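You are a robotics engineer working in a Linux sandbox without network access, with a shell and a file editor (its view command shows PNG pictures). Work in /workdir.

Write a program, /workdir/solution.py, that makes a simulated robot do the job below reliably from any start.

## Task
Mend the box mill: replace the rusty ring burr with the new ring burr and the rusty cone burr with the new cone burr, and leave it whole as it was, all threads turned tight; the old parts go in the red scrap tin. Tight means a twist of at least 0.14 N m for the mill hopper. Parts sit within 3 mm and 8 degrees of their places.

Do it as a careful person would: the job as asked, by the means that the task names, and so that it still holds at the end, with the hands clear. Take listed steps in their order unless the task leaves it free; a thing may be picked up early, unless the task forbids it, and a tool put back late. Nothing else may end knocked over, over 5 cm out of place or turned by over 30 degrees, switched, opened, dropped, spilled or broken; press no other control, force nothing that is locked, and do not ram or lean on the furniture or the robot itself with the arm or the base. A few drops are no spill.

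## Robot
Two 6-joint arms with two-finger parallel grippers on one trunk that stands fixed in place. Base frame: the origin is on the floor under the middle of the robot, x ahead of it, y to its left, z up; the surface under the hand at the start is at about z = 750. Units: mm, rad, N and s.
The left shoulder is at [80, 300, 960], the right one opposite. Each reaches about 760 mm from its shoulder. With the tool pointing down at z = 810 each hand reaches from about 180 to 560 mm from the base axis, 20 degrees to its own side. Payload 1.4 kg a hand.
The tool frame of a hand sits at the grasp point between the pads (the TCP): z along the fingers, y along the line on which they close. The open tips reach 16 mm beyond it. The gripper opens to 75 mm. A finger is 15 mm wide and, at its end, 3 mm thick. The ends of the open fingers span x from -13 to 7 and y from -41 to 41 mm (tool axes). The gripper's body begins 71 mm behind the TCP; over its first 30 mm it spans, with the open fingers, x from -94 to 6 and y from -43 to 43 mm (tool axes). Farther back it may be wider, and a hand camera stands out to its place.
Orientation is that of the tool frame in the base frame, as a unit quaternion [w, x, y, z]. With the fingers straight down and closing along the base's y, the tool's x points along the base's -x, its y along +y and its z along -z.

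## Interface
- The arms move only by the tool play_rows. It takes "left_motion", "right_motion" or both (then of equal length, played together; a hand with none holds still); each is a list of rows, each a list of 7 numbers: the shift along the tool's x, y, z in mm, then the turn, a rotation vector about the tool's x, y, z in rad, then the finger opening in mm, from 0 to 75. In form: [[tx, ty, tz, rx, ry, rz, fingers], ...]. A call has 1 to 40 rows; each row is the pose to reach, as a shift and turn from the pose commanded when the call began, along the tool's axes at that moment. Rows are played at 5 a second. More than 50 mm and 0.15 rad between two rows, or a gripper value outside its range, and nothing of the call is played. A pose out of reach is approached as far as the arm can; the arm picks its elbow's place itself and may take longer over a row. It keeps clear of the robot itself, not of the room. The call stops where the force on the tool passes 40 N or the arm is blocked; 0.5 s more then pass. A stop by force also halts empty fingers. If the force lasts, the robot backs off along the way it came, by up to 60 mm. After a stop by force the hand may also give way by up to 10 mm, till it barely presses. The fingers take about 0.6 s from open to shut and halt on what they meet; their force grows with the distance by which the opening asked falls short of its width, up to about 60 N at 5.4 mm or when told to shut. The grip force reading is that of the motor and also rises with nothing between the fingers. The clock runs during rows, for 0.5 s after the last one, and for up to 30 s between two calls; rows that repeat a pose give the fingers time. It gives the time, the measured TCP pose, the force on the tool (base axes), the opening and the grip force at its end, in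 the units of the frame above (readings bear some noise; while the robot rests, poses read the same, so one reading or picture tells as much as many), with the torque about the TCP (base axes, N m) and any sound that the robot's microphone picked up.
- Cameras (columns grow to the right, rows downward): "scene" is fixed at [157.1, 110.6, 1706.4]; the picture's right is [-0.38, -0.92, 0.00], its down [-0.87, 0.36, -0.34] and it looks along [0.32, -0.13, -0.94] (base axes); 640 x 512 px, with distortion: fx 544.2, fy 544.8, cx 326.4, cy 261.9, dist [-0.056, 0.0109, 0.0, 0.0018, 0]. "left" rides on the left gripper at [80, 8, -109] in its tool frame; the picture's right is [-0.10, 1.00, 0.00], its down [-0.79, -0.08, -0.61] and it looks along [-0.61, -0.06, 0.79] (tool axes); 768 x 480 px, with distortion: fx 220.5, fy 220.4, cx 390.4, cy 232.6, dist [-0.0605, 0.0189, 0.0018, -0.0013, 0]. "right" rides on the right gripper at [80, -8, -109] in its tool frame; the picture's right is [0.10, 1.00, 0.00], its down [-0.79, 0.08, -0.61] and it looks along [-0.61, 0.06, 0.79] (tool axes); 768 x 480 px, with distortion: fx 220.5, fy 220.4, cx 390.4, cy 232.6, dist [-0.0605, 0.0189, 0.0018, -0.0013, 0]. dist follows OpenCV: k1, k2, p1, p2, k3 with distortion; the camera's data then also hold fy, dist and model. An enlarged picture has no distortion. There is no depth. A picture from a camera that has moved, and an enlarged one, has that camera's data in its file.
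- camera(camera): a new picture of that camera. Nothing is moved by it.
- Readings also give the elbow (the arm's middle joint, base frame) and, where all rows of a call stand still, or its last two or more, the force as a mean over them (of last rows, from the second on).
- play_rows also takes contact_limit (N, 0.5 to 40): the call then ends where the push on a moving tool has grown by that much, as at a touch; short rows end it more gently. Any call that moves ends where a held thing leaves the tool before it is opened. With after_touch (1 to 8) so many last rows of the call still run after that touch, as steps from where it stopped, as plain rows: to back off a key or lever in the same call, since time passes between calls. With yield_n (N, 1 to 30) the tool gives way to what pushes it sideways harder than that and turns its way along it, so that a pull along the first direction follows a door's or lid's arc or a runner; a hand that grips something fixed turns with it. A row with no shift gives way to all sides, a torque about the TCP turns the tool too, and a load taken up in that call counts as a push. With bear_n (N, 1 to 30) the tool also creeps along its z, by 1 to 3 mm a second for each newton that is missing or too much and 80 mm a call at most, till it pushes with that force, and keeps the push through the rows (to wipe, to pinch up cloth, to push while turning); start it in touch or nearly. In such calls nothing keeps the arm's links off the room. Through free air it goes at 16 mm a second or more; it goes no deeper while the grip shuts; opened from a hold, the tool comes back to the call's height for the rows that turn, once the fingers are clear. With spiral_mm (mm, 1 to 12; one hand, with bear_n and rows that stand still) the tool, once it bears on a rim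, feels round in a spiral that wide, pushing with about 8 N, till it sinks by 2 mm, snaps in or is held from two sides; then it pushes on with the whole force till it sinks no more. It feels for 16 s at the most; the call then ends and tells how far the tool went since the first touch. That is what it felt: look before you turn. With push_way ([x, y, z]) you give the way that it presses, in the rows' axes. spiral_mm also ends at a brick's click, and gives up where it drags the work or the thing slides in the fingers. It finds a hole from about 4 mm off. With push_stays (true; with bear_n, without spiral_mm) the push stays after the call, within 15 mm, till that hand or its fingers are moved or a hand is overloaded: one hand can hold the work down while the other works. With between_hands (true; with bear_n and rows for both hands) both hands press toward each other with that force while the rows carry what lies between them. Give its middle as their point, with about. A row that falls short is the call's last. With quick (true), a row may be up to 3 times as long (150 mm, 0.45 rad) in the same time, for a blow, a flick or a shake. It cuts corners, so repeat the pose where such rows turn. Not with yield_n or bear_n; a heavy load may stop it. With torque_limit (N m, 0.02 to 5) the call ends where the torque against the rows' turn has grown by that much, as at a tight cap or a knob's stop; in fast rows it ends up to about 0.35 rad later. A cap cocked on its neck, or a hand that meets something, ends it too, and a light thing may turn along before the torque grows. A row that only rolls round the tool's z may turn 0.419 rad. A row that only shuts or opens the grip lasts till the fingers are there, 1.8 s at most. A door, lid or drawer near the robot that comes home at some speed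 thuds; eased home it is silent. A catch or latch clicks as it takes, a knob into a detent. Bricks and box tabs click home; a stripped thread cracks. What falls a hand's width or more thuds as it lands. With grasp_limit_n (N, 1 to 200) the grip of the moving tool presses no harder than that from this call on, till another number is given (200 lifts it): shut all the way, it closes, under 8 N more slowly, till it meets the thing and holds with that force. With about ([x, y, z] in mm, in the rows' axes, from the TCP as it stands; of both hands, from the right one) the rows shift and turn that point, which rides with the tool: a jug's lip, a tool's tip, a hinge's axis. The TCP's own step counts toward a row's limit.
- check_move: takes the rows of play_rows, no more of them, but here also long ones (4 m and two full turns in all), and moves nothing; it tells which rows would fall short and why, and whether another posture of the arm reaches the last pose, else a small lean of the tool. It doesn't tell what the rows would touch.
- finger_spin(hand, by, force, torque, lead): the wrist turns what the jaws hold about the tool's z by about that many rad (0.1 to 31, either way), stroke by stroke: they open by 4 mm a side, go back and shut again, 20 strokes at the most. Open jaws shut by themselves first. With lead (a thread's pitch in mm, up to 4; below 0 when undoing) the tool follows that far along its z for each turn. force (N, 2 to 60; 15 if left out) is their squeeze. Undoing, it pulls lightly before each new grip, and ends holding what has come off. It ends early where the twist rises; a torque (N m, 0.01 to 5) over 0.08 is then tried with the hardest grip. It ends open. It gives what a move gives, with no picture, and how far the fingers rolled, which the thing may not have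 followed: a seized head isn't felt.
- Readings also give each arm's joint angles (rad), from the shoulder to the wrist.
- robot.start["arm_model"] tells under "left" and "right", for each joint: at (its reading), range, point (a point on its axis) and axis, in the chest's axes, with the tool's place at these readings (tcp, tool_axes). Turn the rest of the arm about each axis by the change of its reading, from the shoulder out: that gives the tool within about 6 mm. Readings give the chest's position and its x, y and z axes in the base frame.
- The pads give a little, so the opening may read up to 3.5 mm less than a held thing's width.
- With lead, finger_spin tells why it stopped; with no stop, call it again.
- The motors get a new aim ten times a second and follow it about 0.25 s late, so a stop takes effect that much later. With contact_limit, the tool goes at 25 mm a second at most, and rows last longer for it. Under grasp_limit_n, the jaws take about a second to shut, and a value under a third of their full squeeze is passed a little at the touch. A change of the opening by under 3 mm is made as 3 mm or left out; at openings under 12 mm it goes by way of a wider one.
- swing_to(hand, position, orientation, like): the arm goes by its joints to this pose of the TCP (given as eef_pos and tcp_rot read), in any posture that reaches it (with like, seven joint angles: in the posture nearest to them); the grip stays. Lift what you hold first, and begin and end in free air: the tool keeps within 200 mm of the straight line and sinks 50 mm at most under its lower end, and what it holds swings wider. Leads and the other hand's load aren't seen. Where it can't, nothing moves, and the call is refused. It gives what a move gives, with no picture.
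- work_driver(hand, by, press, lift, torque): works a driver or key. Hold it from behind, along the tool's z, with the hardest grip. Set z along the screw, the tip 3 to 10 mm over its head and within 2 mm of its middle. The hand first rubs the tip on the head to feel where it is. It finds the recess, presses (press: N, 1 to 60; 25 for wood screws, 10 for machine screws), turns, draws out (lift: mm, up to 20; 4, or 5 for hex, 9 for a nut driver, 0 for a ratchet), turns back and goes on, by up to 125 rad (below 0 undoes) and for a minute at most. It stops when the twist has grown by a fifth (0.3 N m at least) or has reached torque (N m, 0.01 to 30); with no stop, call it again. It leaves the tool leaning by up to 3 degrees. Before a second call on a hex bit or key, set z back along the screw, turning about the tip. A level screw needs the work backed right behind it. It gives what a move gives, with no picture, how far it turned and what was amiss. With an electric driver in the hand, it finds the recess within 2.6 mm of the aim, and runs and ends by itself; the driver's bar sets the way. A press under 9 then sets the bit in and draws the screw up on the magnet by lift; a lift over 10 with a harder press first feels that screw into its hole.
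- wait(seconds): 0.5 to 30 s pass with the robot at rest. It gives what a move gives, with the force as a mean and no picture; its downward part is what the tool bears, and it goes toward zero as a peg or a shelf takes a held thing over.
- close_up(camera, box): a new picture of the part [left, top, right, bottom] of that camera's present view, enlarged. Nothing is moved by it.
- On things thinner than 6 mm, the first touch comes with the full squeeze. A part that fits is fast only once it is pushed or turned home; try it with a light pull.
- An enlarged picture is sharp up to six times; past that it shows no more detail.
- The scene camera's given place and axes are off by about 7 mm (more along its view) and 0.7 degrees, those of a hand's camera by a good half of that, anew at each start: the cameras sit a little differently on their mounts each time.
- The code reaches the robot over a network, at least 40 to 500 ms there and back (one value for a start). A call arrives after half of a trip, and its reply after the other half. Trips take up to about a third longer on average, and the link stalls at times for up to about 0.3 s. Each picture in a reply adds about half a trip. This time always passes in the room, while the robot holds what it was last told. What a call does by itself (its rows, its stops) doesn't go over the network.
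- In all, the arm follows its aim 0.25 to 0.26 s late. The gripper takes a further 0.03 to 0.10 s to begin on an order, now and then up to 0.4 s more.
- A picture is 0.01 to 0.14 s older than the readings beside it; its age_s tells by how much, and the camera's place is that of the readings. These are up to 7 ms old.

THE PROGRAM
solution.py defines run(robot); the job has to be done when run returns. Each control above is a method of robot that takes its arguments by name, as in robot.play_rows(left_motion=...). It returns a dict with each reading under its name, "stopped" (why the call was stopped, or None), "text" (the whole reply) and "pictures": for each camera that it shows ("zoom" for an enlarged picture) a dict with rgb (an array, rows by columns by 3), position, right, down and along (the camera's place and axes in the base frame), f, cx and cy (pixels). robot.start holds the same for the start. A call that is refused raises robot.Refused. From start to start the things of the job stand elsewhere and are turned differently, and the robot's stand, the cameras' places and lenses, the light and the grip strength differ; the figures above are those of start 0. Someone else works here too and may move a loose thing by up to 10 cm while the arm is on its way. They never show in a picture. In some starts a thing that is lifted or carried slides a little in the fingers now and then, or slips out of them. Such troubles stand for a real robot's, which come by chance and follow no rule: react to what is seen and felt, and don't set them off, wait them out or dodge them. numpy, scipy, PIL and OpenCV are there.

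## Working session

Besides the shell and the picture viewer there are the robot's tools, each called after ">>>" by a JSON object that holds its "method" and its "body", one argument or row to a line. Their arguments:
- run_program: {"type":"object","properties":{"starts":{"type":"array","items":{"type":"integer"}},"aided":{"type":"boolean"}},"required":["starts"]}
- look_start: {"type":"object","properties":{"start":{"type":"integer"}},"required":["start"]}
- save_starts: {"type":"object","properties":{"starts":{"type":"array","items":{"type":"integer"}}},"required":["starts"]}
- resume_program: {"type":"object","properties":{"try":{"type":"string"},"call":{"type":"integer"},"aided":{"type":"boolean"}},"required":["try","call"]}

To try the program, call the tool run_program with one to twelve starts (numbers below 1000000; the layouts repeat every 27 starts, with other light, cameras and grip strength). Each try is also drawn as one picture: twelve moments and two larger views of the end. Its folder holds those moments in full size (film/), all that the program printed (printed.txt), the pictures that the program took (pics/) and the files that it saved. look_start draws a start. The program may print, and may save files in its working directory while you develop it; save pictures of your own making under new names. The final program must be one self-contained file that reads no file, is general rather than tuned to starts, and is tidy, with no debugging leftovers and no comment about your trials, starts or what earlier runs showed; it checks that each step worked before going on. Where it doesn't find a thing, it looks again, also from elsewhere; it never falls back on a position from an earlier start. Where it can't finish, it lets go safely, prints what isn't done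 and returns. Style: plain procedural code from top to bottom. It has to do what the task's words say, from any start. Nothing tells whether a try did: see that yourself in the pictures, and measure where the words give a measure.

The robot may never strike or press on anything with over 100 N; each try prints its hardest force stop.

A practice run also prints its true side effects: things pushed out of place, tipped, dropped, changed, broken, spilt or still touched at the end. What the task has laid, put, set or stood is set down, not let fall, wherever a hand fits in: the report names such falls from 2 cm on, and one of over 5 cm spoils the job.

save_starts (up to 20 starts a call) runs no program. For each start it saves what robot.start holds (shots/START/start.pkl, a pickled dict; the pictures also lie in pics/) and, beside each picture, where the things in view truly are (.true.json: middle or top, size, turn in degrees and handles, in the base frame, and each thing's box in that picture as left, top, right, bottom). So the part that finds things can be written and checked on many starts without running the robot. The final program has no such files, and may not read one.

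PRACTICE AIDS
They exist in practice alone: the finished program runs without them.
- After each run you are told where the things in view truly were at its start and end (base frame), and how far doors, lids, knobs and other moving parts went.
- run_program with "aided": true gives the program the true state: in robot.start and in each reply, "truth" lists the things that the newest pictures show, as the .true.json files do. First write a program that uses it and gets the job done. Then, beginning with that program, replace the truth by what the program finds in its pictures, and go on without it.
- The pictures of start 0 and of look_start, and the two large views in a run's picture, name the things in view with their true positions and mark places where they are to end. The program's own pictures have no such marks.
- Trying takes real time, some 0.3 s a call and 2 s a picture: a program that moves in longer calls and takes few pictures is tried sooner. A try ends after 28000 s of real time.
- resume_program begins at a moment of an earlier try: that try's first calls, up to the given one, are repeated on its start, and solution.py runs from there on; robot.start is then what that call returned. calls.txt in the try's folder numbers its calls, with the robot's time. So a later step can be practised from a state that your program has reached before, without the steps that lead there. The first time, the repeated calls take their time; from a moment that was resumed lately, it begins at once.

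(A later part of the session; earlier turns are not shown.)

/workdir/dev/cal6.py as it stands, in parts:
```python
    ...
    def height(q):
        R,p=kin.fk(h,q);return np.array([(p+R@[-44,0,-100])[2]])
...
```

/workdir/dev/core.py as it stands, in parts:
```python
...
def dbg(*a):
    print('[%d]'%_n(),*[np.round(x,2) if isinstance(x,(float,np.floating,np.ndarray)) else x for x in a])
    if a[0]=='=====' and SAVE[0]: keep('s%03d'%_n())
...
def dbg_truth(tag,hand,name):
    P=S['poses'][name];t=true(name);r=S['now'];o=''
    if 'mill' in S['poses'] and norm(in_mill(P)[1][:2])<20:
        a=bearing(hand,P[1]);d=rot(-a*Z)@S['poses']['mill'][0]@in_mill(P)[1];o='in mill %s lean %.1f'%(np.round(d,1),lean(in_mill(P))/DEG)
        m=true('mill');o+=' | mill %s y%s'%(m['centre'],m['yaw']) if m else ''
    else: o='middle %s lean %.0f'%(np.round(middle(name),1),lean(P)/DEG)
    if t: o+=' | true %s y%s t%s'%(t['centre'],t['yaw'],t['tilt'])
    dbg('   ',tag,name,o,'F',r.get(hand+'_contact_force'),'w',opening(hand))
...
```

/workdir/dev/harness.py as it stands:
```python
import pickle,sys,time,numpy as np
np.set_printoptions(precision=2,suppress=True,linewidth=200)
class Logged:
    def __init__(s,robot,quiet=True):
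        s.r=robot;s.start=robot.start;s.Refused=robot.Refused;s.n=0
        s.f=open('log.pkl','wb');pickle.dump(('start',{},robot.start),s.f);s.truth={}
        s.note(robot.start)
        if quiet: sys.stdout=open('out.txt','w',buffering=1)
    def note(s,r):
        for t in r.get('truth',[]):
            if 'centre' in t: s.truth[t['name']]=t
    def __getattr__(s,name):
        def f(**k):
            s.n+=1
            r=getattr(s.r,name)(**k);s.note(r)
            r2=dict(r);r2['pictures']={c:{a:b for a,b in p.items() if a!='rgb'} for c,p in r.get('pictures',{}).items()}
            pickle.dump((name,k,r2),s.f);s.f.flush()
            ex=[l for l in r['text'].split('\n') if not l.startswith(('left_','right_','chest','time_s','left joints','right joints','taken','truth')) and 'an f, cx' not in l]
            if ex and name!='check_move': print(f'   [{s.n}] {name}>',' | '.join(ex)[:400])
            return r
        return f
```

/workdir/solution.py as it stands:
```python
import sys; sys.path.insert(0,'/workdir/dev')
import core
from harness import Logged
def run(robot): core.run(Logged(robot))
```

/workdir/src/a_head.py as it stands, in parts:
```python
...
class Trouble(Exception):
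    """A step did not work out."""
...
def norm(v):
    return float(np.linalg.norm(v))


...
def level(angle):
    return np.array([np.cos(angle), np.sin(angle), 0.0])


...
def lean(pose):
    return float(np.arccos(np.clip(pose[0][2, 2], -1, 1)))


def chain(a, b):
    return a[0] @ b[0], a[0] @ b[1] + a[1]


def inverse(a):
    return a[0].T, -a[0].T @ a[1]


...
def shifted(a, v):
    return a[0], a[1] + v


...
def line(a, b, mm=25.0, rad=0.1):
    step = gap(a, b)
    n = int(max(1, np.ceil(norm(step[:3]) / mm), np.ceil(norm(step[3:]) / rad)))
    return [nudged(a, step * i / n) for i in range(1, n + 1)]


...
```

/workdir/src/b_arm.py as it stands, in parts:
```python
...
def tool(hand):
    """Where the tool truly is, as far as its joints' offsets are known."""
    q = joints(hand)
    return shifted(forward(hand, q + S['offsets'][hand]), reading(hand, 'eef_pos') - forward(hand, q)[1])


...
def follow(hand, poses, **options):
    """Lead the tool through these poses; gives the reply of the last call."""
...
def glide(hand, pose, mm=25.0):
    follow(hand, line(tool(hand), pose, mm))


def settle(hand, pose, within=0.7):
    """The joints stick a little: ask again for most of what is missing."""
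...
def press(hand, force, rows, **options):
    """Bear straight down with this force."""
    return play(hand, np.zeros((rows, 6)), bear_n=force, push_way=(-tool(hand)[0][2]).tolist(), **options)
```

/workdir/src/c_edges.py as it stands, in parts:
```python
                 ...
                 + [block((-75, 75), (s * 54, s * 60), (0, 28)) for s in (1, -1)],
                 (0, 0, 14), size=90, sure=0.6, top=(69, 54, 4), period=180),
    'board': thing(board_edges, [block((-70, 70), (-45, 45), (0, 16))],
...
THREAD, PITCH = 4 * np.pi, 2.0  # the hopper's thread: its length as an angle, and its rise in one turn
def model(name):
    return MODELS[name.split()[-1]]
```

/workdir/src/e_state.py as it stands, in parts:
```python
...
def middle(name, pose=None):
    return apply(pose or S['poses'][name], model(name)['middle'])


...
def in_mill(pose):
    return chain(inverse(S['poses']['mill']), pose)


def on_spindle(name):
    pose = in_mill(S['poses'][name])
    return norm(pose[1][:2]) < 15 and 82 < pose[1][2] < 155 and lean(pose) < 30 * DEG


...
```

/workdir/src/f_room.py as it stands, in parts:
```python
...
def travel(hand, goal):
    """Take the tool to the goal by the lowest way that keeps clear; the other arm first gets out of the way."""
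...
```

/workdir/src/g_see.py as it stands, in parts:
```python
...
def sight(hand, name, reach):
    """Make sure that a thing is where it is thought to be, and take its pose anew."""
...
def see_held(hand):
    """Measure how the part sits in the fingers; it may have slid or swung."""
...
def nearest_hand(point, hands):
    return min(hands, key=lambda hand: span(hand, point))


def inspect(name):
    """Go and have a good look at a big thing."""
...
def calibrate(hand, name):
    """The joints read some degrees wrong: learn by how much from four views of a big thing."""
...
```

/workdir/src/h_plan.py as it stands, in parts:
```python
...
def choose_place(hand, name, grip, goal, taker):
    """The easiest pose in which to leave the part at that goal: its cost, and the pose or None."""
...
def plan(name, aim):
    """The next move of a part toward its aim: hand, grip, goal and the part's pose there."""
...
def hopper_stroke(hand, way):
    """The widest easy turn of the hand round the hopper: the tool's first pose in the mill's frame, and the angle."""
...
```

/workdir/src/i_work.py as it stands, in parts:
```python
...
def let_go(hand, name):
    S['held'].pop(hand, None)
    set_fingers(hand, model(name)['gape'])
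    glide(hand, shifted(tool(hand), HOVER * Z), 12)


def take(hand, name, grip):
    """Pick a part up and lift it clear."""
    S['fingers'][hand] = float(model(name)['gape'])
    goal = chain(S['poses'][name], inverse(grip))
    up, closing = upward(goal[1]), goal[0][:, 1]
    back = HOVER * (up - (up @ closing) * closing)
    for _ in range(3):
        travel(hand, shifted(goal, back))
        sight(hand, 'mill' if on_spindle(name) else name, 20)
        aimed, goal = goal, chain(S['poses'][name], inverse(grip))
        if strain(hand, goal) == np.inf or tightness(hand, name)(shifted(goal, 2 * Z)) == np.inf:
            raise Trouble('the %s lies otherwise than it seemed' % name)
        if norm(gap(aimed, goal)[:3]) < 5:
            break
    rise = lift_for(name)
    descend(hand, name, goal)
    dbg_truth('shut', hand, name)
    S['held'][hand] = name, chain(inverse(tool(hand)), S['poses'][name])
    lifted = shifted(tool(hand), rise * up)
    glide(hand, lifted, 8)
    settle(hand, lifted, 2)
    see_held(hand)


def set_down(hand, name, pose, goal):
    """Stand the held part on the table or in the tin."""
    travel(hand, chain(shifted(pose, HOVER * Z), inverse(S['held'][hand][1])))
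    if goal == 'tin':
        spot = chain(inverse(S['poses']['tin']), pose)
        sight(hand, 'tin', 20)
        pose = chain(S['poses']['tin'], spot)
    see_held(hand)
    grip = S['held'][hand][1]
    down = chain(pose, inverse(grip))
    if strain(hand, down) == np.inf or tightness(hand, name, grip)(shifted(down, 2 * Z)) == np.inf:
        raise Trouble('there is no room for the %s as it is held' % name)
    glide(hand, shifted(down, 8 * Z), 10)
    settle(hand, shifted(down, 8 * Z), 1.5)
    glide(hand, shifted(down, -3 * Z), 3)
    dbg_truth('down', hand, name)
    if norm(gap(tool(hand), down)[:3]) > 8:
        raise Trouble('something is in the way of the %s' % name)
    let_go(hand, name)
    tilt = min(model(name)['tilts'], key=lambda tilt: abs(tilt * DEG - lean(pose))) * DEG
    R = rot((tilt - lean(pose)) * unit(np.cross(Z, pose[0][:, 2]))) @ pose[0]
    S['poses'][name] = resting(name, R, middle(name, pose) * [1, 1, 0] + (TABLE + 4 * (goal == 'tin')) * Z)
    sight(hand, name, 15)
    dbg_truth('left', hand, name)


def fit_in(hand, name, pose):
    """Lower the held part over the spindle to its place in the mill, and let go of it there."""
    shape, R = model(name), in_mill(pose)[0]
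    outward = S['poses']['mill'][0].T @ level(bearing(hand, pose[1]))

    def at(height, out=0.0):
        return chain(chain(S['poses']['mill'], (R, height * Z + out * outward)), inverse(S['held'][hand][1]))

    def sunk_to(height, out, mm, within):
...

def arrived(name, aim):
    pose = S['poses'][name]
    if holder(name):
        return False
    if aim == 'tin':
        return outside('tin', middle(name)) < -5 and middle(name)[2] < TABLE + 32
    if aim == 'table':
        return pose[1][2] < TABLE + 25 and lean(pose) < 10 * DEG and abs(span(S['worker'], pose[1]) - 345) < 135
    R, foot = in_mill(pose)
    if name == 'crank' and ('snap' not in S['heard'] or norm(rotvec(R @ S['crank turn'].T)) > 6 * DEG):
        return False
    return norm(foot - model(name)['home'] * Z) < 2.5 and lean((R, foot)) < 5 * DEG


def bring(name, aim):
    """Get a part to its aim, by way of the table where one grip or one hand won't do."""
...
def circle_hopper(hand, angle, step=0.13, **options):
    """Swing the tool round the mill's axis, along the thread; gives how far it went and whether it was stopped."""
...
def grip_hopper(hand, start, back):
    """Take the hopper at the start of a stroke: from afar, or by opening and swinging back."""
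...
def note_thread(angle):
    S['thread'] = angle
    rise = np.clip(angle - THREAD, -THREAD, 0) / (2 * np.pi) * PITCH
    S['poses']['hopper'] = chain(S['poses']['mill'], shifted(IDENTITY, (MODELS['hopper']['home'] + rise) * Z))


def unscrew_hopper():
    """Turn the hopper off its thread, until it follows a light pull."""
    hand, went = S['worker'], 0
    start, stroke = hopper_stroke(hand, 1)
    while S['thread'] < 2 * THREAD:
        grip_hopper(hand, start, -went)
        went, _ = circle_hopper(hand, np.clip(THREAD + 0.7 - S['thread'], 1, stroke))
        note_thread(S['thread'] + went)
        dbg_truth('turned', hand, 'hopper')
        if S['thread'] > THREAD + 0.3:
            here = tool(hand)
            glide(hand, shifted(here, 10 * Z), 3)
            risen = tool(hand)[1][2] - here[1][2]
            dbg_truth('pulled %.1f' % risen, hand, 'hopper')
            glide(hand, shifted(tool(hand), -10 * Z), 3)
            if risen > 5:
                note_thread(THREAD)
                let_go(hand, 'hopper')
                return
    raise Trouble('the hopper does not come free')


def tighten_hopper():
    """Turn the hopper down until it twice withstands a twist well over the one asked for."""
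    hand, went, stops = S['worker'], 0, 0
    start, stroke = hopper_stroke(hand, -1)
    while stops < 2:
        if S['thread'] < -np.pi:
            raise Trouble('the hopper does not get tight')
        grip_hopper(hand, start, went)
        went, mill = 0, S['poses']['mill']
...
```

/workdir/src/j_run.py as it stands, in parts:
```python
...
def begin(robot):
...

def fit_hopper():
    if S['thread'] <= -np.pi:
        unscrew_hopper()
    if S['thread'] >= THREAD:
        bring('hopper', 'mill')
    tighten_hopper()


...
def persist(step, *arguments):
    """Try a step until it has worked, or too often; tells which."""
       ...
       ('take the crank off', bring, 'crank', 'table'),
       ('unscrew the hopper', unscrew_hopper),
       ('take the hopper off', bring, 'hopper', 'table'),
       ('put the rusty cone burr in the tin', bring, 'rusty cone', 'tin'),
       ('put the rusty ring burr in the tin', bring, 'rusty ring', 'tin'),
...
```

```bash
cd /workdir; export OMP_NUM_THREADS=1; python3 - <<'E'
p='src/i_work.py';s=open(p).read()
a=s.index('def fit_in');b=s.index('def arrived')
s=s[:a]+'''def height_of(name):
    return in_mill(S['poses'][name])[1][2]


def on_axis(hand, R, height):
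    """The tool's pose that holds its part on the mill's axis, turned by R and with its foot at this height."""
    return chain(chain(S['poses']['mill'], (R, height * Z)), inverse(S['held'][hand][1]))


def thread_in(hand, name, R):
    """Lower the held part home; tells whether it went.  Short steps that all lead downward keep the sticky
    joints going one way, so that each step can put the aim right.  On a rim, light circling finds the way in."""
    mouth, home = model(name)['mouth'], model(name)['home']
    settle(hand, on_axis(hand, R, max(height_of(name), mouth + 15)), 1.5)
    glide(hand, on_axis(hand, R, mouth + 12), 10)
    sight(hand, 'mill', 5)
    see_held(hand)
    for above in (9, 6, 3.5, 1.5, -6):
        glide(hand, on_axis(hand, R, mouth + above), 2.5)
        if above < 4: dbg_truth('over', hand, name)
    if height_of(name) > mouth - 3:
        centre = on_axis(hand, R, height_of(name) - 1.5)
        follow(hand, [shifted(centre, min(1 + k / 6, 3.5) * level(k * np.pi / 4)) for k in range(20)] + [centre])
        dbg_truth('circled', hand, name)
    for _ in range(2):
        if home + 2 < height_of(name) < mouth - 3:
            glide(hand, on_axis(hand, R, home - 1.5), 6)
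            dbg_truth('sunk', hand, name)
    return height_of(name) < home + 4


def fit_in(hand, name, pose):
    """Take the held part to its place in the mill, and let go of it there."""
    R = in_mill(pose)[0]
    travel(hand, on_axis(hand, R, ALOFT))
    sight(hand, 'mill', 20)
    see_held(hand)
    if choose_place(hand, name, S['held'][hand][1], 'mill', hand)[1] is None:
        raise Trouble('the %s has shifted in the fingers' % name)
    S['heard'] = ''
    if not any(thread_in(hand, name, R) for _ in range(4)):
        raise Trouble('the %s does not go in' % name)
    if name == 'crank':
        snap_on(hand)
    let_go(hand, name)
    S['poses'][name] = chain(S['poses']['mill'], (R, model(name)['home'] * Z))
    sight(hand, 'mill', 5)
    sight(hand, name, 5)
    dbg_truth('left', hand, name)


def snap_on(hand):
    """Push the crank home, then ease off."""
    press(hand, 30, 12)
    for _ in range(3):
        dbg_truth('pressed', hand, 'crank')
        if 'snap' not in S['heard'] and follow(hand, line(tool(hand), shifted(tool(hand), -8 * Z), 3), contact_limit=20)['stopped']:
            break
    for _ in range(2):
        press(hand, 1, 10)


'''+s[b:]
s=s.replace("return norm(foot - model(name)['home'] * Z) < 2.5 and lean((R, foot)) < 5 * DEG","return abs(foot - model(name)['home'] * Z).max() < 3 and lean((R, foot)) < 5 * DEG")
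s=s.replace("if norm(gap(tool(hand), down)[:3]) > 8:\n        raise Trouble('something","if norm(gap(tool(hand), down)[:3]) > 14:\n        raise Trouble('something")
s=s.replace("sight(hand, 'mill' if on_spindle(name) else name, 20)","sight(hand, 'mill' if on_spindle(name) else name, 26)")
# hopper
a=s.index('def unscrew_hopper');b=s.index('def tighten_hopper')
s=s[:a]+'''def unscrew_hopper():
    """Turn the hopper a little farther than its thread is long."""
    hand, went = S['worker'], 0
    start, stroke = hopper_stroke(hand, 1)
    while S['thread'] < THREAD + 0.3:
        grip_hopper(hand, start, -went)
        went, _ = circle_hopper(hand, np.clip(THREAD + 0.6 - S['thread'], 0.8, stroke))
        note_thread(S['thread'] + went)
        dbg_truth('turned', hand, 'hopper')
    let_go(hand, 'hopper')
    sight(hand, 'mill', 5)


'''+s[b:]
s=s.replace('''    lifted = shifted(tool(hand), rise * up)
    glide(hand, lifted, 8)
''','''    lifted = shifted(tool(hand), rise * up)
    if name == 'hopper' and on_spindle(name):
        try_pull(hand)
    glide(hand, lifted, 8)
''')
s=s.replace('''def take(hand''','''def try_pull(hand):
    """Make sure by a light pull that the hopper is off its thread."""
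    before = tool(hand)[1][2]
    glide(hand, shifted(tool(hand), 16 * Z), 4)
    dbg_truth('pulled %.1f' % (tool(hand)[1][2] - before), hand, 'hopper')
    if tool(hand)[1][2] < before + 5:
        glide(hand, shifted(tool(hand), -14 * Z), 4)
        let_go(hand, 'hopper')
        note_thread(THREAD - np.pi)
        raise Trouble('the hopper is not yet free')


def take(hand''')
open(p,'w').write(s)
p='src/j_run.py';s=open(p).read()
s=s.replace('''def fit_hopper():
    if S['thread'] <= -np.pi:
        unscrew_hopper()
''','''def remove_hopper():
    if S['thread'] < THREAD:
        unscrew_hopper()
    bring('hopper', 'table')


def fit_hopper():
    if S['thread'] <= -np.pi:
        remove_hopper()
''')
s=s.replace("""       ('unscrew the hopper', unscrew_hopper),
       ('take the hopper off', bring, 'hopper', 'table'),
""","""       ('take the hopper off', remove_hopper),
""")
open(p,'w').write(s)
p='src/c_edges.py';s=open(p).read()
s=s.replace("(0, 0, 14), size=90, sure=0.6,","(0, 0, 14), size=90, sure=0.68,")
open(p,'w').write(s)
open('solution.py','w').write("""import sys; sys.path.insert(0,'/workdir/dev')
import core
from core import *
from harness import Logged
def trials(name,n):
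    hand,grip,_,pose=plan(name,'mill') if name=='crank' else plan(name,'table')
    take(hand,name,grip)
    R=in_mill(choose_place(hand,name,S['held'][hand][1],'mill',hand)[1])[0]
    rng=np.random.default_rng(0)
    for k in range(n):
        travel(hand,shifted(on_axis(hand,R,ALOFT+10),np.r_[rng.normal(size=2)*20,0]))
        travel(hand,on_axis(hand,R,ALOFT))
        ok=thread_in(hand,name,R);dbg('TRIAL',name,k,ok)
        if k<n-1 or not ok:
            glide(hand,on_axis(hand,R,ALOFT+5),10);settle(hand,on_axis(hand,R,ALOFT),2)
    S['heard']=''
    if name=='crank': snap_on(hand)
    let_go(hand,name)
    S['poses'][name] = chain(S['poses']['mill'], (R, model(name)['home'] * Z))
def ready():
    S['worker']=nearest_hand(middle('mill'),SIDE);calibrate(S['worker'],'mill');inspect('tin')
def run(robot):
    begin(Logged(robot))
    for step in ((ready,),(study_mill,),(bring,'crank','table'),(remove_hopper,),(bring,'rusty cone','tin'),(trials,'rusty ring',7),(trials,'crank',5)):
        dbg('=====',step[1:]);persist(*step)
""")
E
python3 dev/fake.py q 0
```

```text
##### 0 calls 296 pics 94 t 519 cpu 23 {'basket': 127} plans 20
```

>>> {"method": "run_program", "body": {
  "starts": [2,3,13],
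  "aided": true
}}

```text
start 2: the program ran to its end; ended at 399 s after 241 calls; force stops 0; side effects: bm old ring was dropped, not set down; picture: runs/025_start2/film.png
truly, at the start (base frame, mm): box mill middle [522.0, 373.0, 826.0], turned -119.0 degrees; new ring burr middle [481.0, -149.0, 770.0], turned -141.0 degrees; new cone burr middle [555.0, -71.0, 783.0], turned -87.0 degrees; mill hopper middle [522.0, 373.0, 860.0], turned -119.0 degrees; mill crank middle [506.0, 343.0, 906.0], turned -119.0 degrees; rusty ring burr middle [522.0, 373.0, 845.0], turned -119.0 degrees; rusty cone burr middle [522.0, 373.0, 852.0], turned -119.0 degrees; red scrap tin top [521.0, 126.0, 754.0], turned -41.0 degrees; spares board middle [538.0, -100.0, 758.0], turned -90.0 degrees; shallow washing basket middle [460.0, 790.0, 772.0], turned 0.0 degrees; blue gym shorts middle [470.0, 798.0, 785.0], its own corners (two of the hem, then the upper outer ends) [[501.0, 841.0, 755.0], [403.0, 821.0, 755.0], [404.0, 859.0, 774.0], [480.0, 908.0, 756.0]], the middle of its top edge [384.0, 796.0, 807.0], 21% lying open
truly, at the end (base frame, mm): box mill middle [523.0, 372.0, 826.0], turned -118.0 degrees; new ring burr middle [481.0, -149.0, 770.0], turned -141.0 degrees; new cone burr middle [555.0, -71.0, 783.0], turned -87.0 degrees; mill hopper middle [405.0, 437.0, 775.0], turned -114.0 degrees; mill crank middle [507.0, 342.0, 906.0], turned -118.0 degrees; rusty ring burr middle [523.0, 373.0, 845.0], turned -119.0 degrees; rusty cone burr middle [514.0, 132.0, 771.0], turned -159.0 degrees; red scrap tin top [521.0, 126.0, 754.0], turned -41.0 degrees; spares board middle [538.0, -100.0, 758.0], turned -90.0 degrees; red scrap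 tin middle [521.0, 126.0, 764.0], turned -41.0 degrees; box mill leaflet middle [860.0, 100.0, 883.0], turned -90.0 degrees

start 3: the program ran to its end; ended at 405 s after 287 calls; force stops 0; side effects: bm old ring was dropped, not set down; picture: runs/025_start3/film.png
truly, at the start (base frame, mm): box mill middle [549.0, 174.0, 826.0], turned -145.0 degrees; new ring burr middle [516.0, -193.0, 776.0], turned 178.0 degrees; new cone burr middle [454.0, -273.0, 783.0], turned -63.0 degrees; mill hopper middle [549.0, 174.0, 860.0], turned -145.0 degrees; mill crank middle [521.0, 154.0, 906.0], turned -145.0 degrees; rusty ring burr middle [549.0, 174.0, 845.0], turned -145.0 degrees; rusty cone burr middle [549.0, 174.0, 852.0], turned -145.0 degrees; red scrap tin top [442.0, -61.0, 754.0], turned 54.0 degrees; spares board middle [488.0, -250.0, 758.0], turned -90.0 degrees; red scrap tin middle [442.0, -61.0, 764.0], turned 54.0 degrees; shallow washing basket middle [410.0, 640.0, 772.0], turned 0.0 degrees; blue gym shorts middle [420.0, 648.0, 785.0], its own corners (two of the hem, then the upper outer ends) [[451.0, 691.0, 755.0], [353.0, 671.0, 755.0], [354.0, 709.0, 774.0], [430.0, 758.0, 756.0]], the middle of its top edge [334.0, 646.0, 807.0], 21% lying open
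truly, at the end (base frame, mm): box mill middle [549.0, 174.0, 826.0], turned -145.0 degrees; new ring burr middle [516.0, -193.0, 776.0], turned 178.0 degrees; new cone burr middle [454.0, -273.0, 783.0], turned -63.0 degrees; mill hopper middle [321.0, 14.0, 775.0], turned -150.0 degrees; mill crank middle [521.0, 154.0, 906.0], turned -145.0 degrees; rusty ring burr middle [550.0, 174.0, 845.0], turned -146.0 degrees; rusty cone burr middle [438.0, -58.0, 771.0], turned 180.0 degrees; red scrap tin top [442.0, -61.0, 754.0], turned 54.0 degrees; red scrap tin middle [442.0, -61.0, 764.0], turned 54.0 degrees; box mill leaflet middle [810.0, -50.0, 883.0], turned -90.0 degrees; spares board middle [488.0, -250.0, 758.0], turned -90.0 degrees

start 13: the program ran to its end; ended at 419 s after 300 calls; force stops 0; side effects: none; picture: runs/025_start13/film.png
truly, at the start (base frame, mm): box mill middle [384.0, 156.0, 826.0], turned -42.0 degrees; new ring burr middle [528.0, -192.0, 776.0], turned 10.0 degrees; new cone burr middle [475.0, -300.0, 759.0], turned 157.0 degrees; mill hopper middle [384.0, 156.0, 860.0], turned -42.0 degrees; mill crank middle [410.0, 133.0, 906.0], turned -42.0 degrees; rusty ring burr middle [384.0, 156.0, 845.0], turned -42.0 degrees; rusty cone burr middle [384.0, 156.0, 852.0], turned -42.0 degrees; red scrap tin top [477.0, -25.0, 754.0], turned -5.0 degrees; spares board middle [488.0, -200.0, 758.0], turned -90.0 degrees; red scrap tin middle [477.0, -25.0, 764.0], turned -5.0 degrees; shallow washing basket middle [410.0, 690.0, 772.0], turned 0.0 degrees; blue gym shorts middle [420.0, 698.0, 785.0], its own corners (two of the hem, then the upper outer ends) [[451.0, 741.0, 755.0], [353.0, 721.0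, 755.0], [354.0, 759.0, 774.0], [430.0, 808.0, 756.0]], the middle of its top edge [334.0, 696.0, 807.0], 21% lying open
truly, at the end (base frame, mm): box mill middle [384.0, 156.0, 826.0], turned -42.0 degrees; new ring burr middle [528.0, -192.0, 776.0], turned 10.0 degrees; new cone burr middle [475.0, -300.0, 759.0], turned 157.0 degrees; mill hopper middle [431.0, 282.0, 775.0], turned 44.0 degrees; mill crank middle [410.0, 133.0, 906.0], turned -41.0 degrees; rusty ring burr middle [384.0, 157.0, 845.0], turned -33.0 degrees; rusty cone burr middle [448.0, -14.0, 771.0], turned -40.0 degrees; red scrap tin top [477.0, -25.0, 754.0], turned -5.0 degrees; red scrap tin middle [477.0, -25.0, 764.0], turned -5.0 degrees; spares board middle [488.0, -200.0, 758.0], turned -90.0 degrees
```

```bash
cd /workdir; wc -l src/*.py; python3 dev/show.py 25 '*' | head -150
```

```text
  136 src/a_head.py
  146 src/b_arm.py
  177 src/c_edges.py
  155 src/d_fit.py
   63 src/e_state.py
  136 src/f_room.py
  284 src/g_see.py
  164 src/h_plan.py
  255 src/i_work.py
  122 src/j_run.py
 1638 total
##### 025_start13
[0] ===== ()
[4] rough tin 0.73 moved [ 1.8 -1.2 -25.8 -5.7 1.6 -3. ]
[6] rough board 0.63 moved [ 2.7 -3.1 -2.9 -1.5 0.7 -1.3]
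[22] rough tin 0.57 moved [ 1.2 -8.1 18.2 -0.3 -0.8 4. ]
Trouble: the tin is not where it was
[35] ===== ()
[38] ===== ('crank', 'table')
[38] PLAN crank left -> table 2 slant 10 | from [375. 155. 913.] tilt 10 | to [265. 31. 771.] tilt 10 lean 0
 [45] play_rows> heard: pop
[47] PLAN crank left -> table 1.47 slant 10 | from [375. 156. 937.] tilt 10 | to [265. 30. 771.] tilt 10 lean 0
[54] ===== ()
[54] stroke 100 10
[90] PLAN hopper left -> table 1.92 slant 15 | from [374. 155. 878.] tilt 15 | to [418. 279. 789.] tilt 15 lean 0
[96] pulled 9.3 hopper in mill [-1. 0.5 98.3] lean 0.6 | mill y-42 | true [383, 156, 873] y-8 t1 F [1.5, -0.5, -2.3] w 55.7
[98] PLAN hopper left -> table 1.34 slant 15 | from [371. 154. 956.] tilt 14 | to [418. 279. 789.] tilt 15 lean 0
[105] ===== ('rusty cone', 'tin')
[105] PLAN rusty cone left -> tin 2.14 slant 10 | from [373. 154. 876.] tilt 10 | to [438. -18. 795.] tilt 10 lean 0
[113] PLAN rusty cone left -> tin 0.73 slant 9 | from [374. 156. 957.] tilt 10 | to [438. -18. 796.] tilt 9 lean 0
[122] ===== ('rusty ring', 7)
[122] PLAN rusty ring left -> table 2.74 slant 5 | from [375. 155. 862.] tilt 5 | to [260. 101. 777.] tilt 5 lean 0
[137] over rusty ring in mill [ 0.1 0.1 97.1] lean 0.2 | mill [384, 156, 826] y-42 | true [384, 158, 857] y-32 t1 F [-3, 1, 0.6] w 40.0
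[138] over rusty ring in mill [-0.1 -0.6 94.9] lean 0.3 | mill [384, 156, 826] y-42 | true [384, 157, 855] y-32 t1 F [-0.3, -0.1, -1] w 40.0
[139] over rusty ring in mill [ 1.6 -0.6 92.3] lean 0.4 | mill [384, 156, 826] y-42 | true [385, 157, 853] y-32 t0 F [-2.2, 0.4, 2.3] w 40.0
[140] circled rusty ring in mill [ 1.4 -0.5 92.1] lean 0.6 | mill y-42 | true [385, 157, 853] y-32 t0 F [-3.2, 1.5, 1.4] w 40.0
[140] TRIAL rusty ring 0 False
[151] over rusty ring in mill [ 1.5 -0.5 96.8] lean 0.2 | mill [384, 156, 826] y-42 | true [385, 155, 857] y-32 t0 F [2.1, -0.7, -1.8] w 40.0
[152] over rusty ring in mill [-1.4 -0.3 93.1] lean 0.1 | mill [384, 156, 826] y-42 | true [382, 156, 854] y-32 t1 F [1.8, -0.8, -1] w 40.0
[153] over rusty ring in mill [ 1. -0.2 89.2] lean 0.5 | mill [384, 156, 826] y-42 | true [385, 156, 850] y-33 t0 F [0, -0.7, -0.1] w 40.0
[154] sunk rusty ring in mill [-0.1 1.1 84.7] lean 0.2 | mill [384, 156, 826] y-42 | true [384, 156, 845] y-32 t0 F [5.6, -3.4, 0.6] w 40.0
[154] TRIAL rusty ring 1 True
[165] over rusty ring in mill [ 1.1 -1. 96.8] lean 0.2 | mill [384, 156, 826] y-42 | true [384, 155, 857] y-33 t0 F [5.1, -1.6, -0.6] w 40.0
[166] over rusty ring in mill [ 1.1 -0.2 95.9] lean 0.3 | mill [384, 156, 826] y-42 | true [384, 155, 856] y-32 t0 F [-0.2, 0.4, -0.2] w 40.0
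[167] over rusty ring in mill [ 0.8 -0.3 92.3] lean 0.5 | mill [384, 156, 826] y-42 | true [384, 155, 853] y-32 t0 F [-4, 1.5, 1.3] w 40.0
[168] circled rusty ring in mill [ 0.7 0.2 92.2] lean 0.5 | mill y-42 | true [384, 155, 853] y-33 t1 F [-1.3, 0.8, 2.9] w 40.0
[168] TRIAL rusty ring 2 False
[178] over rusty ring in mill [-0.7 0.7 96.9] lean 0.2 | mill [384, 156, 826] y-42 | true [383, 157, 857] y-32 t1 F [-0.4, 0.3, 0.1] w 40.0
[179] over rusty ring in mill [ 0. 0.2 95.1] lean 0.2 | mill [384, 156, 826] y-42 | true [384, 157, 856] y-33 t1 F [-1.6, 0.7, -1.5] w 40.0
[180] over rusty ring in mill [ 0.5 0.3 87.5] lean 0.2 | mill [384, 156, 826] y-42 | true [384, 156, 848] y-33 t1 F [-6.4, 2, -1.5] w 40.0
[181] sunk rusty ring in mill [ 1.5 0.3 84.6] lean 0.2 | mill [384, 156, 826] y-42 | true [385, 156, 845] y-33 t1 F [0.6, 0.3, 0.7] w 40.0
[181] TRIAL rusty ring 3 True
[190] over rusty ring in mill [-0.1 -0.1 98.2] lean 0.2 | mill [384, 156, 826] y-42 | true [383, 156, 858] y-33 t1 F [1.1, -1, -0.3] w 40.0
[191] over rusty ring in mill [ 0.2 0.2 94.2] lean 0.5 | mill [384, 156, 826] y-42 | true [384, 157, 855] y-33 t1 F [-0.8, 0.8, -1.2] w 40.0
[192] over rusty ring in mill [ 1.9 0.8 92.3] lean 0.3 | mill [384, 156, 826] y-42 | true [386, 156, 853] y-33 t0 F [0.8, -1.6, 3.4] w 40.0
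[193] circled rusty ring in mill [ 1.5 -0.1 92. ] lean 1.1 | mill y-42 | true [385, 156, 853] y-33 t1 F [-2.1, 1, 1.8] w 40.0
[193] TRIAL rusty ring 4 False
[203] over rusty ring in mill [ 0.5 -0.1 97. ] lean 0.2 | mill [384, 156, 826] y-42 | true [384, 156, 857] y-33 t1 F [1.2, -0.5, -0.6] w 40.0
[204] over rusty ring in mill [-0.4 -0.4 95.3] lean 0.3 | mill [384, 156, 826] y-42 | true [383, 156, 855] y-33 t1 F [1.2, -0.7, 1.3] w 40.0
[205] over rusty ring in mill [ 0.1 -0.7 87.8] lean 0.2 | mill [384, 156, 826] y-42 | true [384, 156, 848] y-33 t1 F [-0.2, 0, -1.2] w 40.0
[206] sunk rusty ring in mill [ 0.2 -0.3 84.7] lean 0.3 | mill [384, 156, 826] y-42 | true [384, 156, 845] y-33 t0 F [-4.8, 2.2, 1] w 40.0
[206] TRIAL rusty ring 5 True
[217] over rusty ring in mill [-0.4 0.5 95.7] lean 0.1 | mill [384, 156, 826] y-42 | true [384, 157, 856] y-33 t1 F [-2.7, 1.1, -0.9] w 40.0
[218] over rusty ring in mill [-0. -1. 96.1] lean 0.1 | mill [384, 156, 826] y-42 | true [383, 157, 856] y-33 t1 F [-0.4, -0.3, -0.2] w 40.0
[219] over rusty ring in mill [ 0.1 0.6 88.5] lean 0.2 | mill [384, 156, 826] y-42 | true [384, 157, 849] y-33 t0 F [1.9, -0.9, 0.8] w 40.0
[220] sunk rusty ring in mill [ 0.5 0. 84.5] lean 0.2 | mill [384, 156, 826] y-42 | true [384, 157, 845] y-33 t0 F [1.4, -2, 1.7] w 40.0
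[220] TRIAL rusty ring 6 True
[222] ===== ('crank', 5)
[222] PLAN crank left -> mill 0.94 slant 0 | from [266. 28. 773.] tilt 0 | to [376. 155. 912.] tilt 0 lean 0
[240] over crank in mill [ 0.5 -0.3 153.7] lean 0.1 | mill [384, 156, 826] y-42 | true [410, 133, 920] y-42 t0 F [0.1, 0.1, 0.2] w 18.5
[241] over crank in mill [ -0.9 -0.7 151.8] lean 0.1 | mill [384, 156, 826] y-42 | true [409, 133, 917] y-42 t0 F [4.1, -0.5, -0.8] w 18.5
[242] over crank in mill [ 0.1 -0.7 147.7] lean 0.3 | mill [384, 156, 826] y-42 | true [410, 133, 914] y-41 t1 F [-1.2, 0.1, 0.1] w 18.5
[243] sunk crank in mill [ 0.6 -0.2 141.3] lean 0.2 | mill [384, 156, 826] y-42 | true [410, 133, 907] y-42 t0 F [2.3, -0.5, 2.8] w 18.5
[243] TRIAL crank 0 True
[253] over crank in mill [ 0.3 1. 154.3] lean 0.2 | mill [384, 156, 826] y-42 | true [410, 133, 920] y-42 t0 F [0.5, 0.2, 0.2] w 18.5
[254] over crank in mill [ 0.9 0.1 154.1] lean 0.2 | mill [384, 156, 826] y-42 | true [410, 133, 920] y-42 t0 F [-2.7, 1, -1.2] w 18.5
[255] over crank in mill [ -0.1 0.7 143.4] lean 0.3 | mill [384, 156, 826] y-42 | true [410, 134, 909] y-41 t0 F [1.8, -0.8, 1] w 18.5
[256] sunk crank in mill [ 0.4 0. 141.2] lean 0.1 | mill [384, 156, 826] y-42 | true [410, 133, 907] y-41 t0 F [4.6, -1.9, 2.4] w 18.5
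[256] TRIAL crank 1 True
[267] over crank in mill [ -0.7 -0.9 152.7] lean 0.3 | mill [384, 156, 826] y-42 | true [409, 133, 918] y-41 t0 F [2.4, -1, -0.4] w 18.5
[268] over crank in mill [ -0.9 -1.3 153. ] lean 0.2 | mill [384, 156, 826] y-42 | true [409, 133, 918] y-41 t0 F [-4, 1.6, -2.6] w 18.5
[269] over crank in mill [ 2.3 0.5 151.3] lean 0.3 | mill [384, 156, 826] y-42 | true [411, 131, 917] y-42 t0 F [2.5, -1.1, 3] w 18.5
[270] circled crank in mill [ 2.3 -0.2 150.9] lean 1.4 | mill y-42 | true [411, 132, 918] y-42 t1 F [-3.9, 1.4, 1.2] w 18.5
[270] TRIAL crank 2 False
[280] over crank in mill [ 0.7 0.5 154. ] lean 0.1 | mill [384, 156, 826] y-42 | true [410, 132, 919] y-41 t1 F [4.9, -3.2, 1.6] w 18.5
[281] over crank in mill [ 0.3 -1.2 153.4] lean 0 | mill [384, 156, 826] y-42 | true [410, 132, 918] y-41 t1 F [4.4, -1.3, -0.1] w 18.5
[282] over crank in mill [ 0.9 1.1 146.5] lean 0 | mill [384, 156, 826] y-42 | true [410, 133, 912] y-41 t1 F [-0.5, -0.2, 0.4] w 18.5
[283] sunk crank in mill [ 0.4 0.9 141.9] lean 0.1 | mill [384, 156, 826] y-42 | true [410, 133, 907] y-42 t1 F [1.8, -1.3, 1.7] w 18.5
[283] TRIAL crank 3 True
[292] over crank in mill [ 0.5 -0.3 152.8] lean 0.3 | mill [384, 156, 826] y-42 | true [411, 133, 918] y-41 t1 F [-1.8, 0.9, 0.3] w 18.5
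[293] over crank in mill [ 0.4 -0.2 150.8] lean 0.2 | mill [384, 156, 826] y-42 | true [410, 133, 916] y-41 t0 F [1.8, -0.1, -1.3] w 18.5
[294] over crank in mill [ -0.1 -1.1 145.9] lean 0.1 | mill [384, 156, 826] y-42 | true [410, 133, 911] y-41 t0 F [-1.4, 0.6, -1] w 18.5
[295] sunk crank in mill [ -0.3 0.7 141.9] lean 0.1 | mill [384, 156, 826] y-42 | true [410, 133, 907] y-41 t0 F [-2.4, 0.8, 0.2] w 18.5
[295] TRIAL crank 4 True
 [296] play_rows> heard: snap
[296] pressed crank in mill [ 0.6 0.8 137.5] lean 2.8 | mill y-42 | true [410, 133, 906] y-41 t0 F [1.3, -0.4, 25.6] w 18.5
[296] pressed crank in mill [ 0.6 0.8 137.5] lean 2.8 | mill y-42 | true [410, 133, 906] y-41 t0 F [1.3, -0.4, 25.6] w 18.5
[296] pressed crank in mill [ 0.6 0.8 137.5] lean 2.8 | mill y-42 | true [410, 133, 906] y-41 t0 F [1.3, -0.4, 25.6] w 18.5
##### 025_start2
[0] ===== ()
[5] rough board 0.69 moved [ 16.2 -23.8 -13.7 1.4 -1.9 2.3]
[16] ===== ()
[19] ===== ('crank', 'table')
[19] PLAN crank left -> table 2.06 slant 15 | from [518. 373. 913.] tilt 15 | to [427. 247. 771.] tilt 15 lean 0
 [24] play_rows> heard: pop
[25] PLAN crank left -> table 1.2 slant 15 | from [518. 373. 942.] tilt 16 | to [427. 247. 773.] tilt 15 lean 0
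[32] ===== ()
[32] stroke 80 10
[74] PLAN hopper left -> table 1.63 slant 20 | from [517. 373. 878.] tilt 20 | to [397. 441. 788.] tilt 20 lean 0
[80] pulled 8.3 hopper in mill [-0.9 0.5 97.3] lean 0.5 | mill y-118 | true [522, 372, 872] y-83 t0 F [-1.6, -0.1, -2.4] w 56.0
[82] PLAN hopper left -> table 1.02 slant 19 | from [515. 370. 955.] tilt 19 | to [396. 441. 789.] tilt 19 lean 0
[89] ===== ('rusty cone', 'tin')
[89] PLAN rusty cone left -> tin 2.16 slant 15 | from [517. 372. 877.] tilt 15 | to [508. 132. 795.] tilt 15 lean 0
[97] PLAN rusty cone left -> tin 0.59 slant 15 | from [516. 374. 956.] tilt 15 | to [509. 132. 795.] tilt 15 lean 0
[105] ===== ('rusty ring', 7)
[105] PLAN rusty ring left -> table 2.08 slant 15 | from [518. 373. 862.] tilt 15 | to [378. 42. 777.] tilt 15 lean 0
[122] over rusty ring in mill [-0.1 0.9 96.6] lean 0.3 | mill [523, 372, 826] y-118 | true [522, 372, 857] y-118 t1 F [4.9, 0.3, -0.7] w 39.7
[123] over rusty ring in mill [ 0.6 0.8 96. ] lean 0.2 | mill [523, 372, 826] y-118 | true [523, 372, 857] y-118 t1 F [-0.7, -0.4, -0.3] w 39.7
[124] over rusty ring in mill [-0.4 -0.6 85.3] lean 0.2 | mill [523, 372, 826] y-118 | true [522, 372, 846] y-118 t1 F [3.7, 1.1, 0.5] w 39.7
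[124] TRIAL rusty ring 0 True
[134] over rusty ring in mill [-0.2 -0.3 97.1] lean 0.2 | mill [523, 372, 826] y-118 | true [523, 372, 859] y-118 t0 F [1, 0.5, -0.6] w 39.7
[135] over rusty ring in mill [ 0. 0.2 95. ] lean 0.2 | mill [523, 372, 826] y-118 | true [523, 372, 857] y-118 t0 F [-0.3, -0.3, 0.2] w 39.7
[136] over rusty ring in mill [-0.8 0.5 91.4] lean 0.4 | mill [523, 372, 826] y-118 | true [522, 373, 853] y-117 t1 F [9.5, 2.5, 3.6] w 39.7
[137] circled rusty ring in mill [-0.5 0.4 83.8] lean 0.2 | mill y-118 | true [522, 373, 845] y-118 t1 F [-2.2, -0.2, -1.2] w 39.7
[137] TRIAL rusty ring 1 True
[146] over rusty ring in mill [ 0.8 -0.1 97.1] lean 0.5 | mill [523, 372, 826] y-118 | true [522, 372, 858] y-118 t1 F [0, -0.4, -0.5] w 39.7
[147] over rusty ring in mill [-0.8 -0.3 94. ] lean 0.2 | mill [523, 372, 826] y-118 | true [521, 371, 854] y-118 t1 F [-0.8, 0.5, -0.4] w 39.7
[148] over rusty ring in mill [ 0.5 0.7 88. ] lean 0.1 | mill [523, 372, 826] y-118 | true [522, 371, 848] y-118 t1 F [0.8, -1.2, -0.5] w 39.7
[149] sunk rusty ring in mill [ 0.3 0.5 84.4] lean 0.3 | mill [523, 372, 826] y-118 | true [522, 371, 845] y-118 t0 F [-5.1, -1.7, 0.1] w 39.7
[149] TRIAL rusty ring 2 True
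Trouble: the left arm finds no clear way
[151] PLAN rusty ring left -> table 1.12 slant 14 | from [517. 372. 957.] tilt 14 | to [378. 42. 777.] tilt 14 lean 0
 [152] play_rows> heard: thud
[153] measure rusty ring 0.05 moved [-4.3 15.7 2.9 0. 0.1 -0. ]
Trouble: the rusty ring is not where it was
[153] PLAN rusty ring left -> table 1.12 slant 14 | from [ 518. 373. 1000.] tilt 15 | to [378. 42. 777.] tilt 14 lean 0
Trouble: a pose is out of reach
[153] PLAN rusty ring left -> table 1.12 slant 14 | from [ 518. 373. 1000.] tilt 15 | to [378. 42. 777.] tilt 14 lean 0
Trouble: a pose is out of reach
[153] PLAN rusty ring left -> table 1.12 slant 14 | from [ 518. 373. 1000.] tilt 15 | to [378. 42. 777.] tilt 14 lean 0
Trouble: a pose is out of reach
[153] PLAN rusty ring left -> table 1.12 slant 14 | from [ 518. 373. 1000.] tilt 15 | to [378. 42. 777.] tilt 14 lean 0
Trouble: a pose is out of reach
[153] ===== ('crank', 5)
[153] PLAN crank left -> mill 1.16 slant 15 | from [427. 246. 771.] tilt 15 | to [518. 373. 912.] tilt 15 lean 0
Trouble: the rusty ring slipped from the fingers
[160] PLAN crank left -> mill 1.21 slant 15 | from [427. 245. 771.] tilt 15 | to [518. 373. 912.] tilt 15 lean 0
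[178] over crank in mill [ 0.2 1.5 155.4] lean 0.1 | mill [523, 372, 826] y-118 | true [507, 343, 921] y-117 t1 F [-10.8, -2.2, -3.6] w 18.6
[179] over crank in mill [ 1.2 -0. 154.7] lean 0.3 | mill [523, 372, 826] y-118 | true [508, 343, 921] y-117 t1 F [1.4, 1.4, 0.6] w 18.6
[180] over crank in mill [ -0.3 -0. 143.1] lean 0.3 | mill [523, 372, 826] y-118 | true [506, 342, 909] y-118 t1 F [2.3, -0.4, 0.6] w 18.6
[181] sunk crank in mill [ -0.1 -0.5 141.4] lean 0.3 | mill [523, 372, 826] y-118 | true [507, 342, 908] y-118 t0 F [2.8, 0.2, 3.5] w 18.6
[181] TRIAL crank 0 True
[192] over crank in mill [ 1.1 0.5 156. ] lean 0.4 | mill [523, 372, 826] y-118 | true [508, 342, 922] y-118 t1 F [1.1, 0.7, 2.2] w 18.6
[193] over crank in mill [ 0.8 0.5 153.1] lean 0.1 | mill [523, 372, 826] y-118 | true [508, 342, 919] y-118 t1 F [-0.1, 0.2, -0.7] w 18.6
[194] over crank in mill [ -0.8 -0.5 141.9] lean 0.3 | mill [523, 372, 826] y-118 | true [506, 342, 908] y-118 t0 F [-5, -0.3, -1.6] w 18.6
[194] TRIAL crank 1 True
[205] over crank in mill [ -0.2 0.4 155.1] lean 0.1 | mill [523, 372, 826] y-118 | true [507, 341, 921] y-118 t1 F [3.3, 0.4, 0.7] w 18.6
[206] over crank in mill [ -0.9 -0.8 150.6] lean 0.3 | mill [523, 372, 826] y-118 | true [506, 341, 916] y-118 t1 F [-3.6, 0.3, -1.6] w 18.6
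[207] over crank in mill [ -0.2 0.9 146.3] lean 0.3 | mill [523, 372, 826] y-118 | true [507, 342, 912] y-118 t1 F [2.1, 1.2, -0.3] w 18.6
[208] sunk crank in mill [ -0.2 0.6 142.2] lean 0.4 | mill [523, 372, 826] y-118 | true [507, 342, 908] y-118 t1 F [3.6, 1.2, 1.3] w 18.6
[208] TRIAL crank 2 True
```

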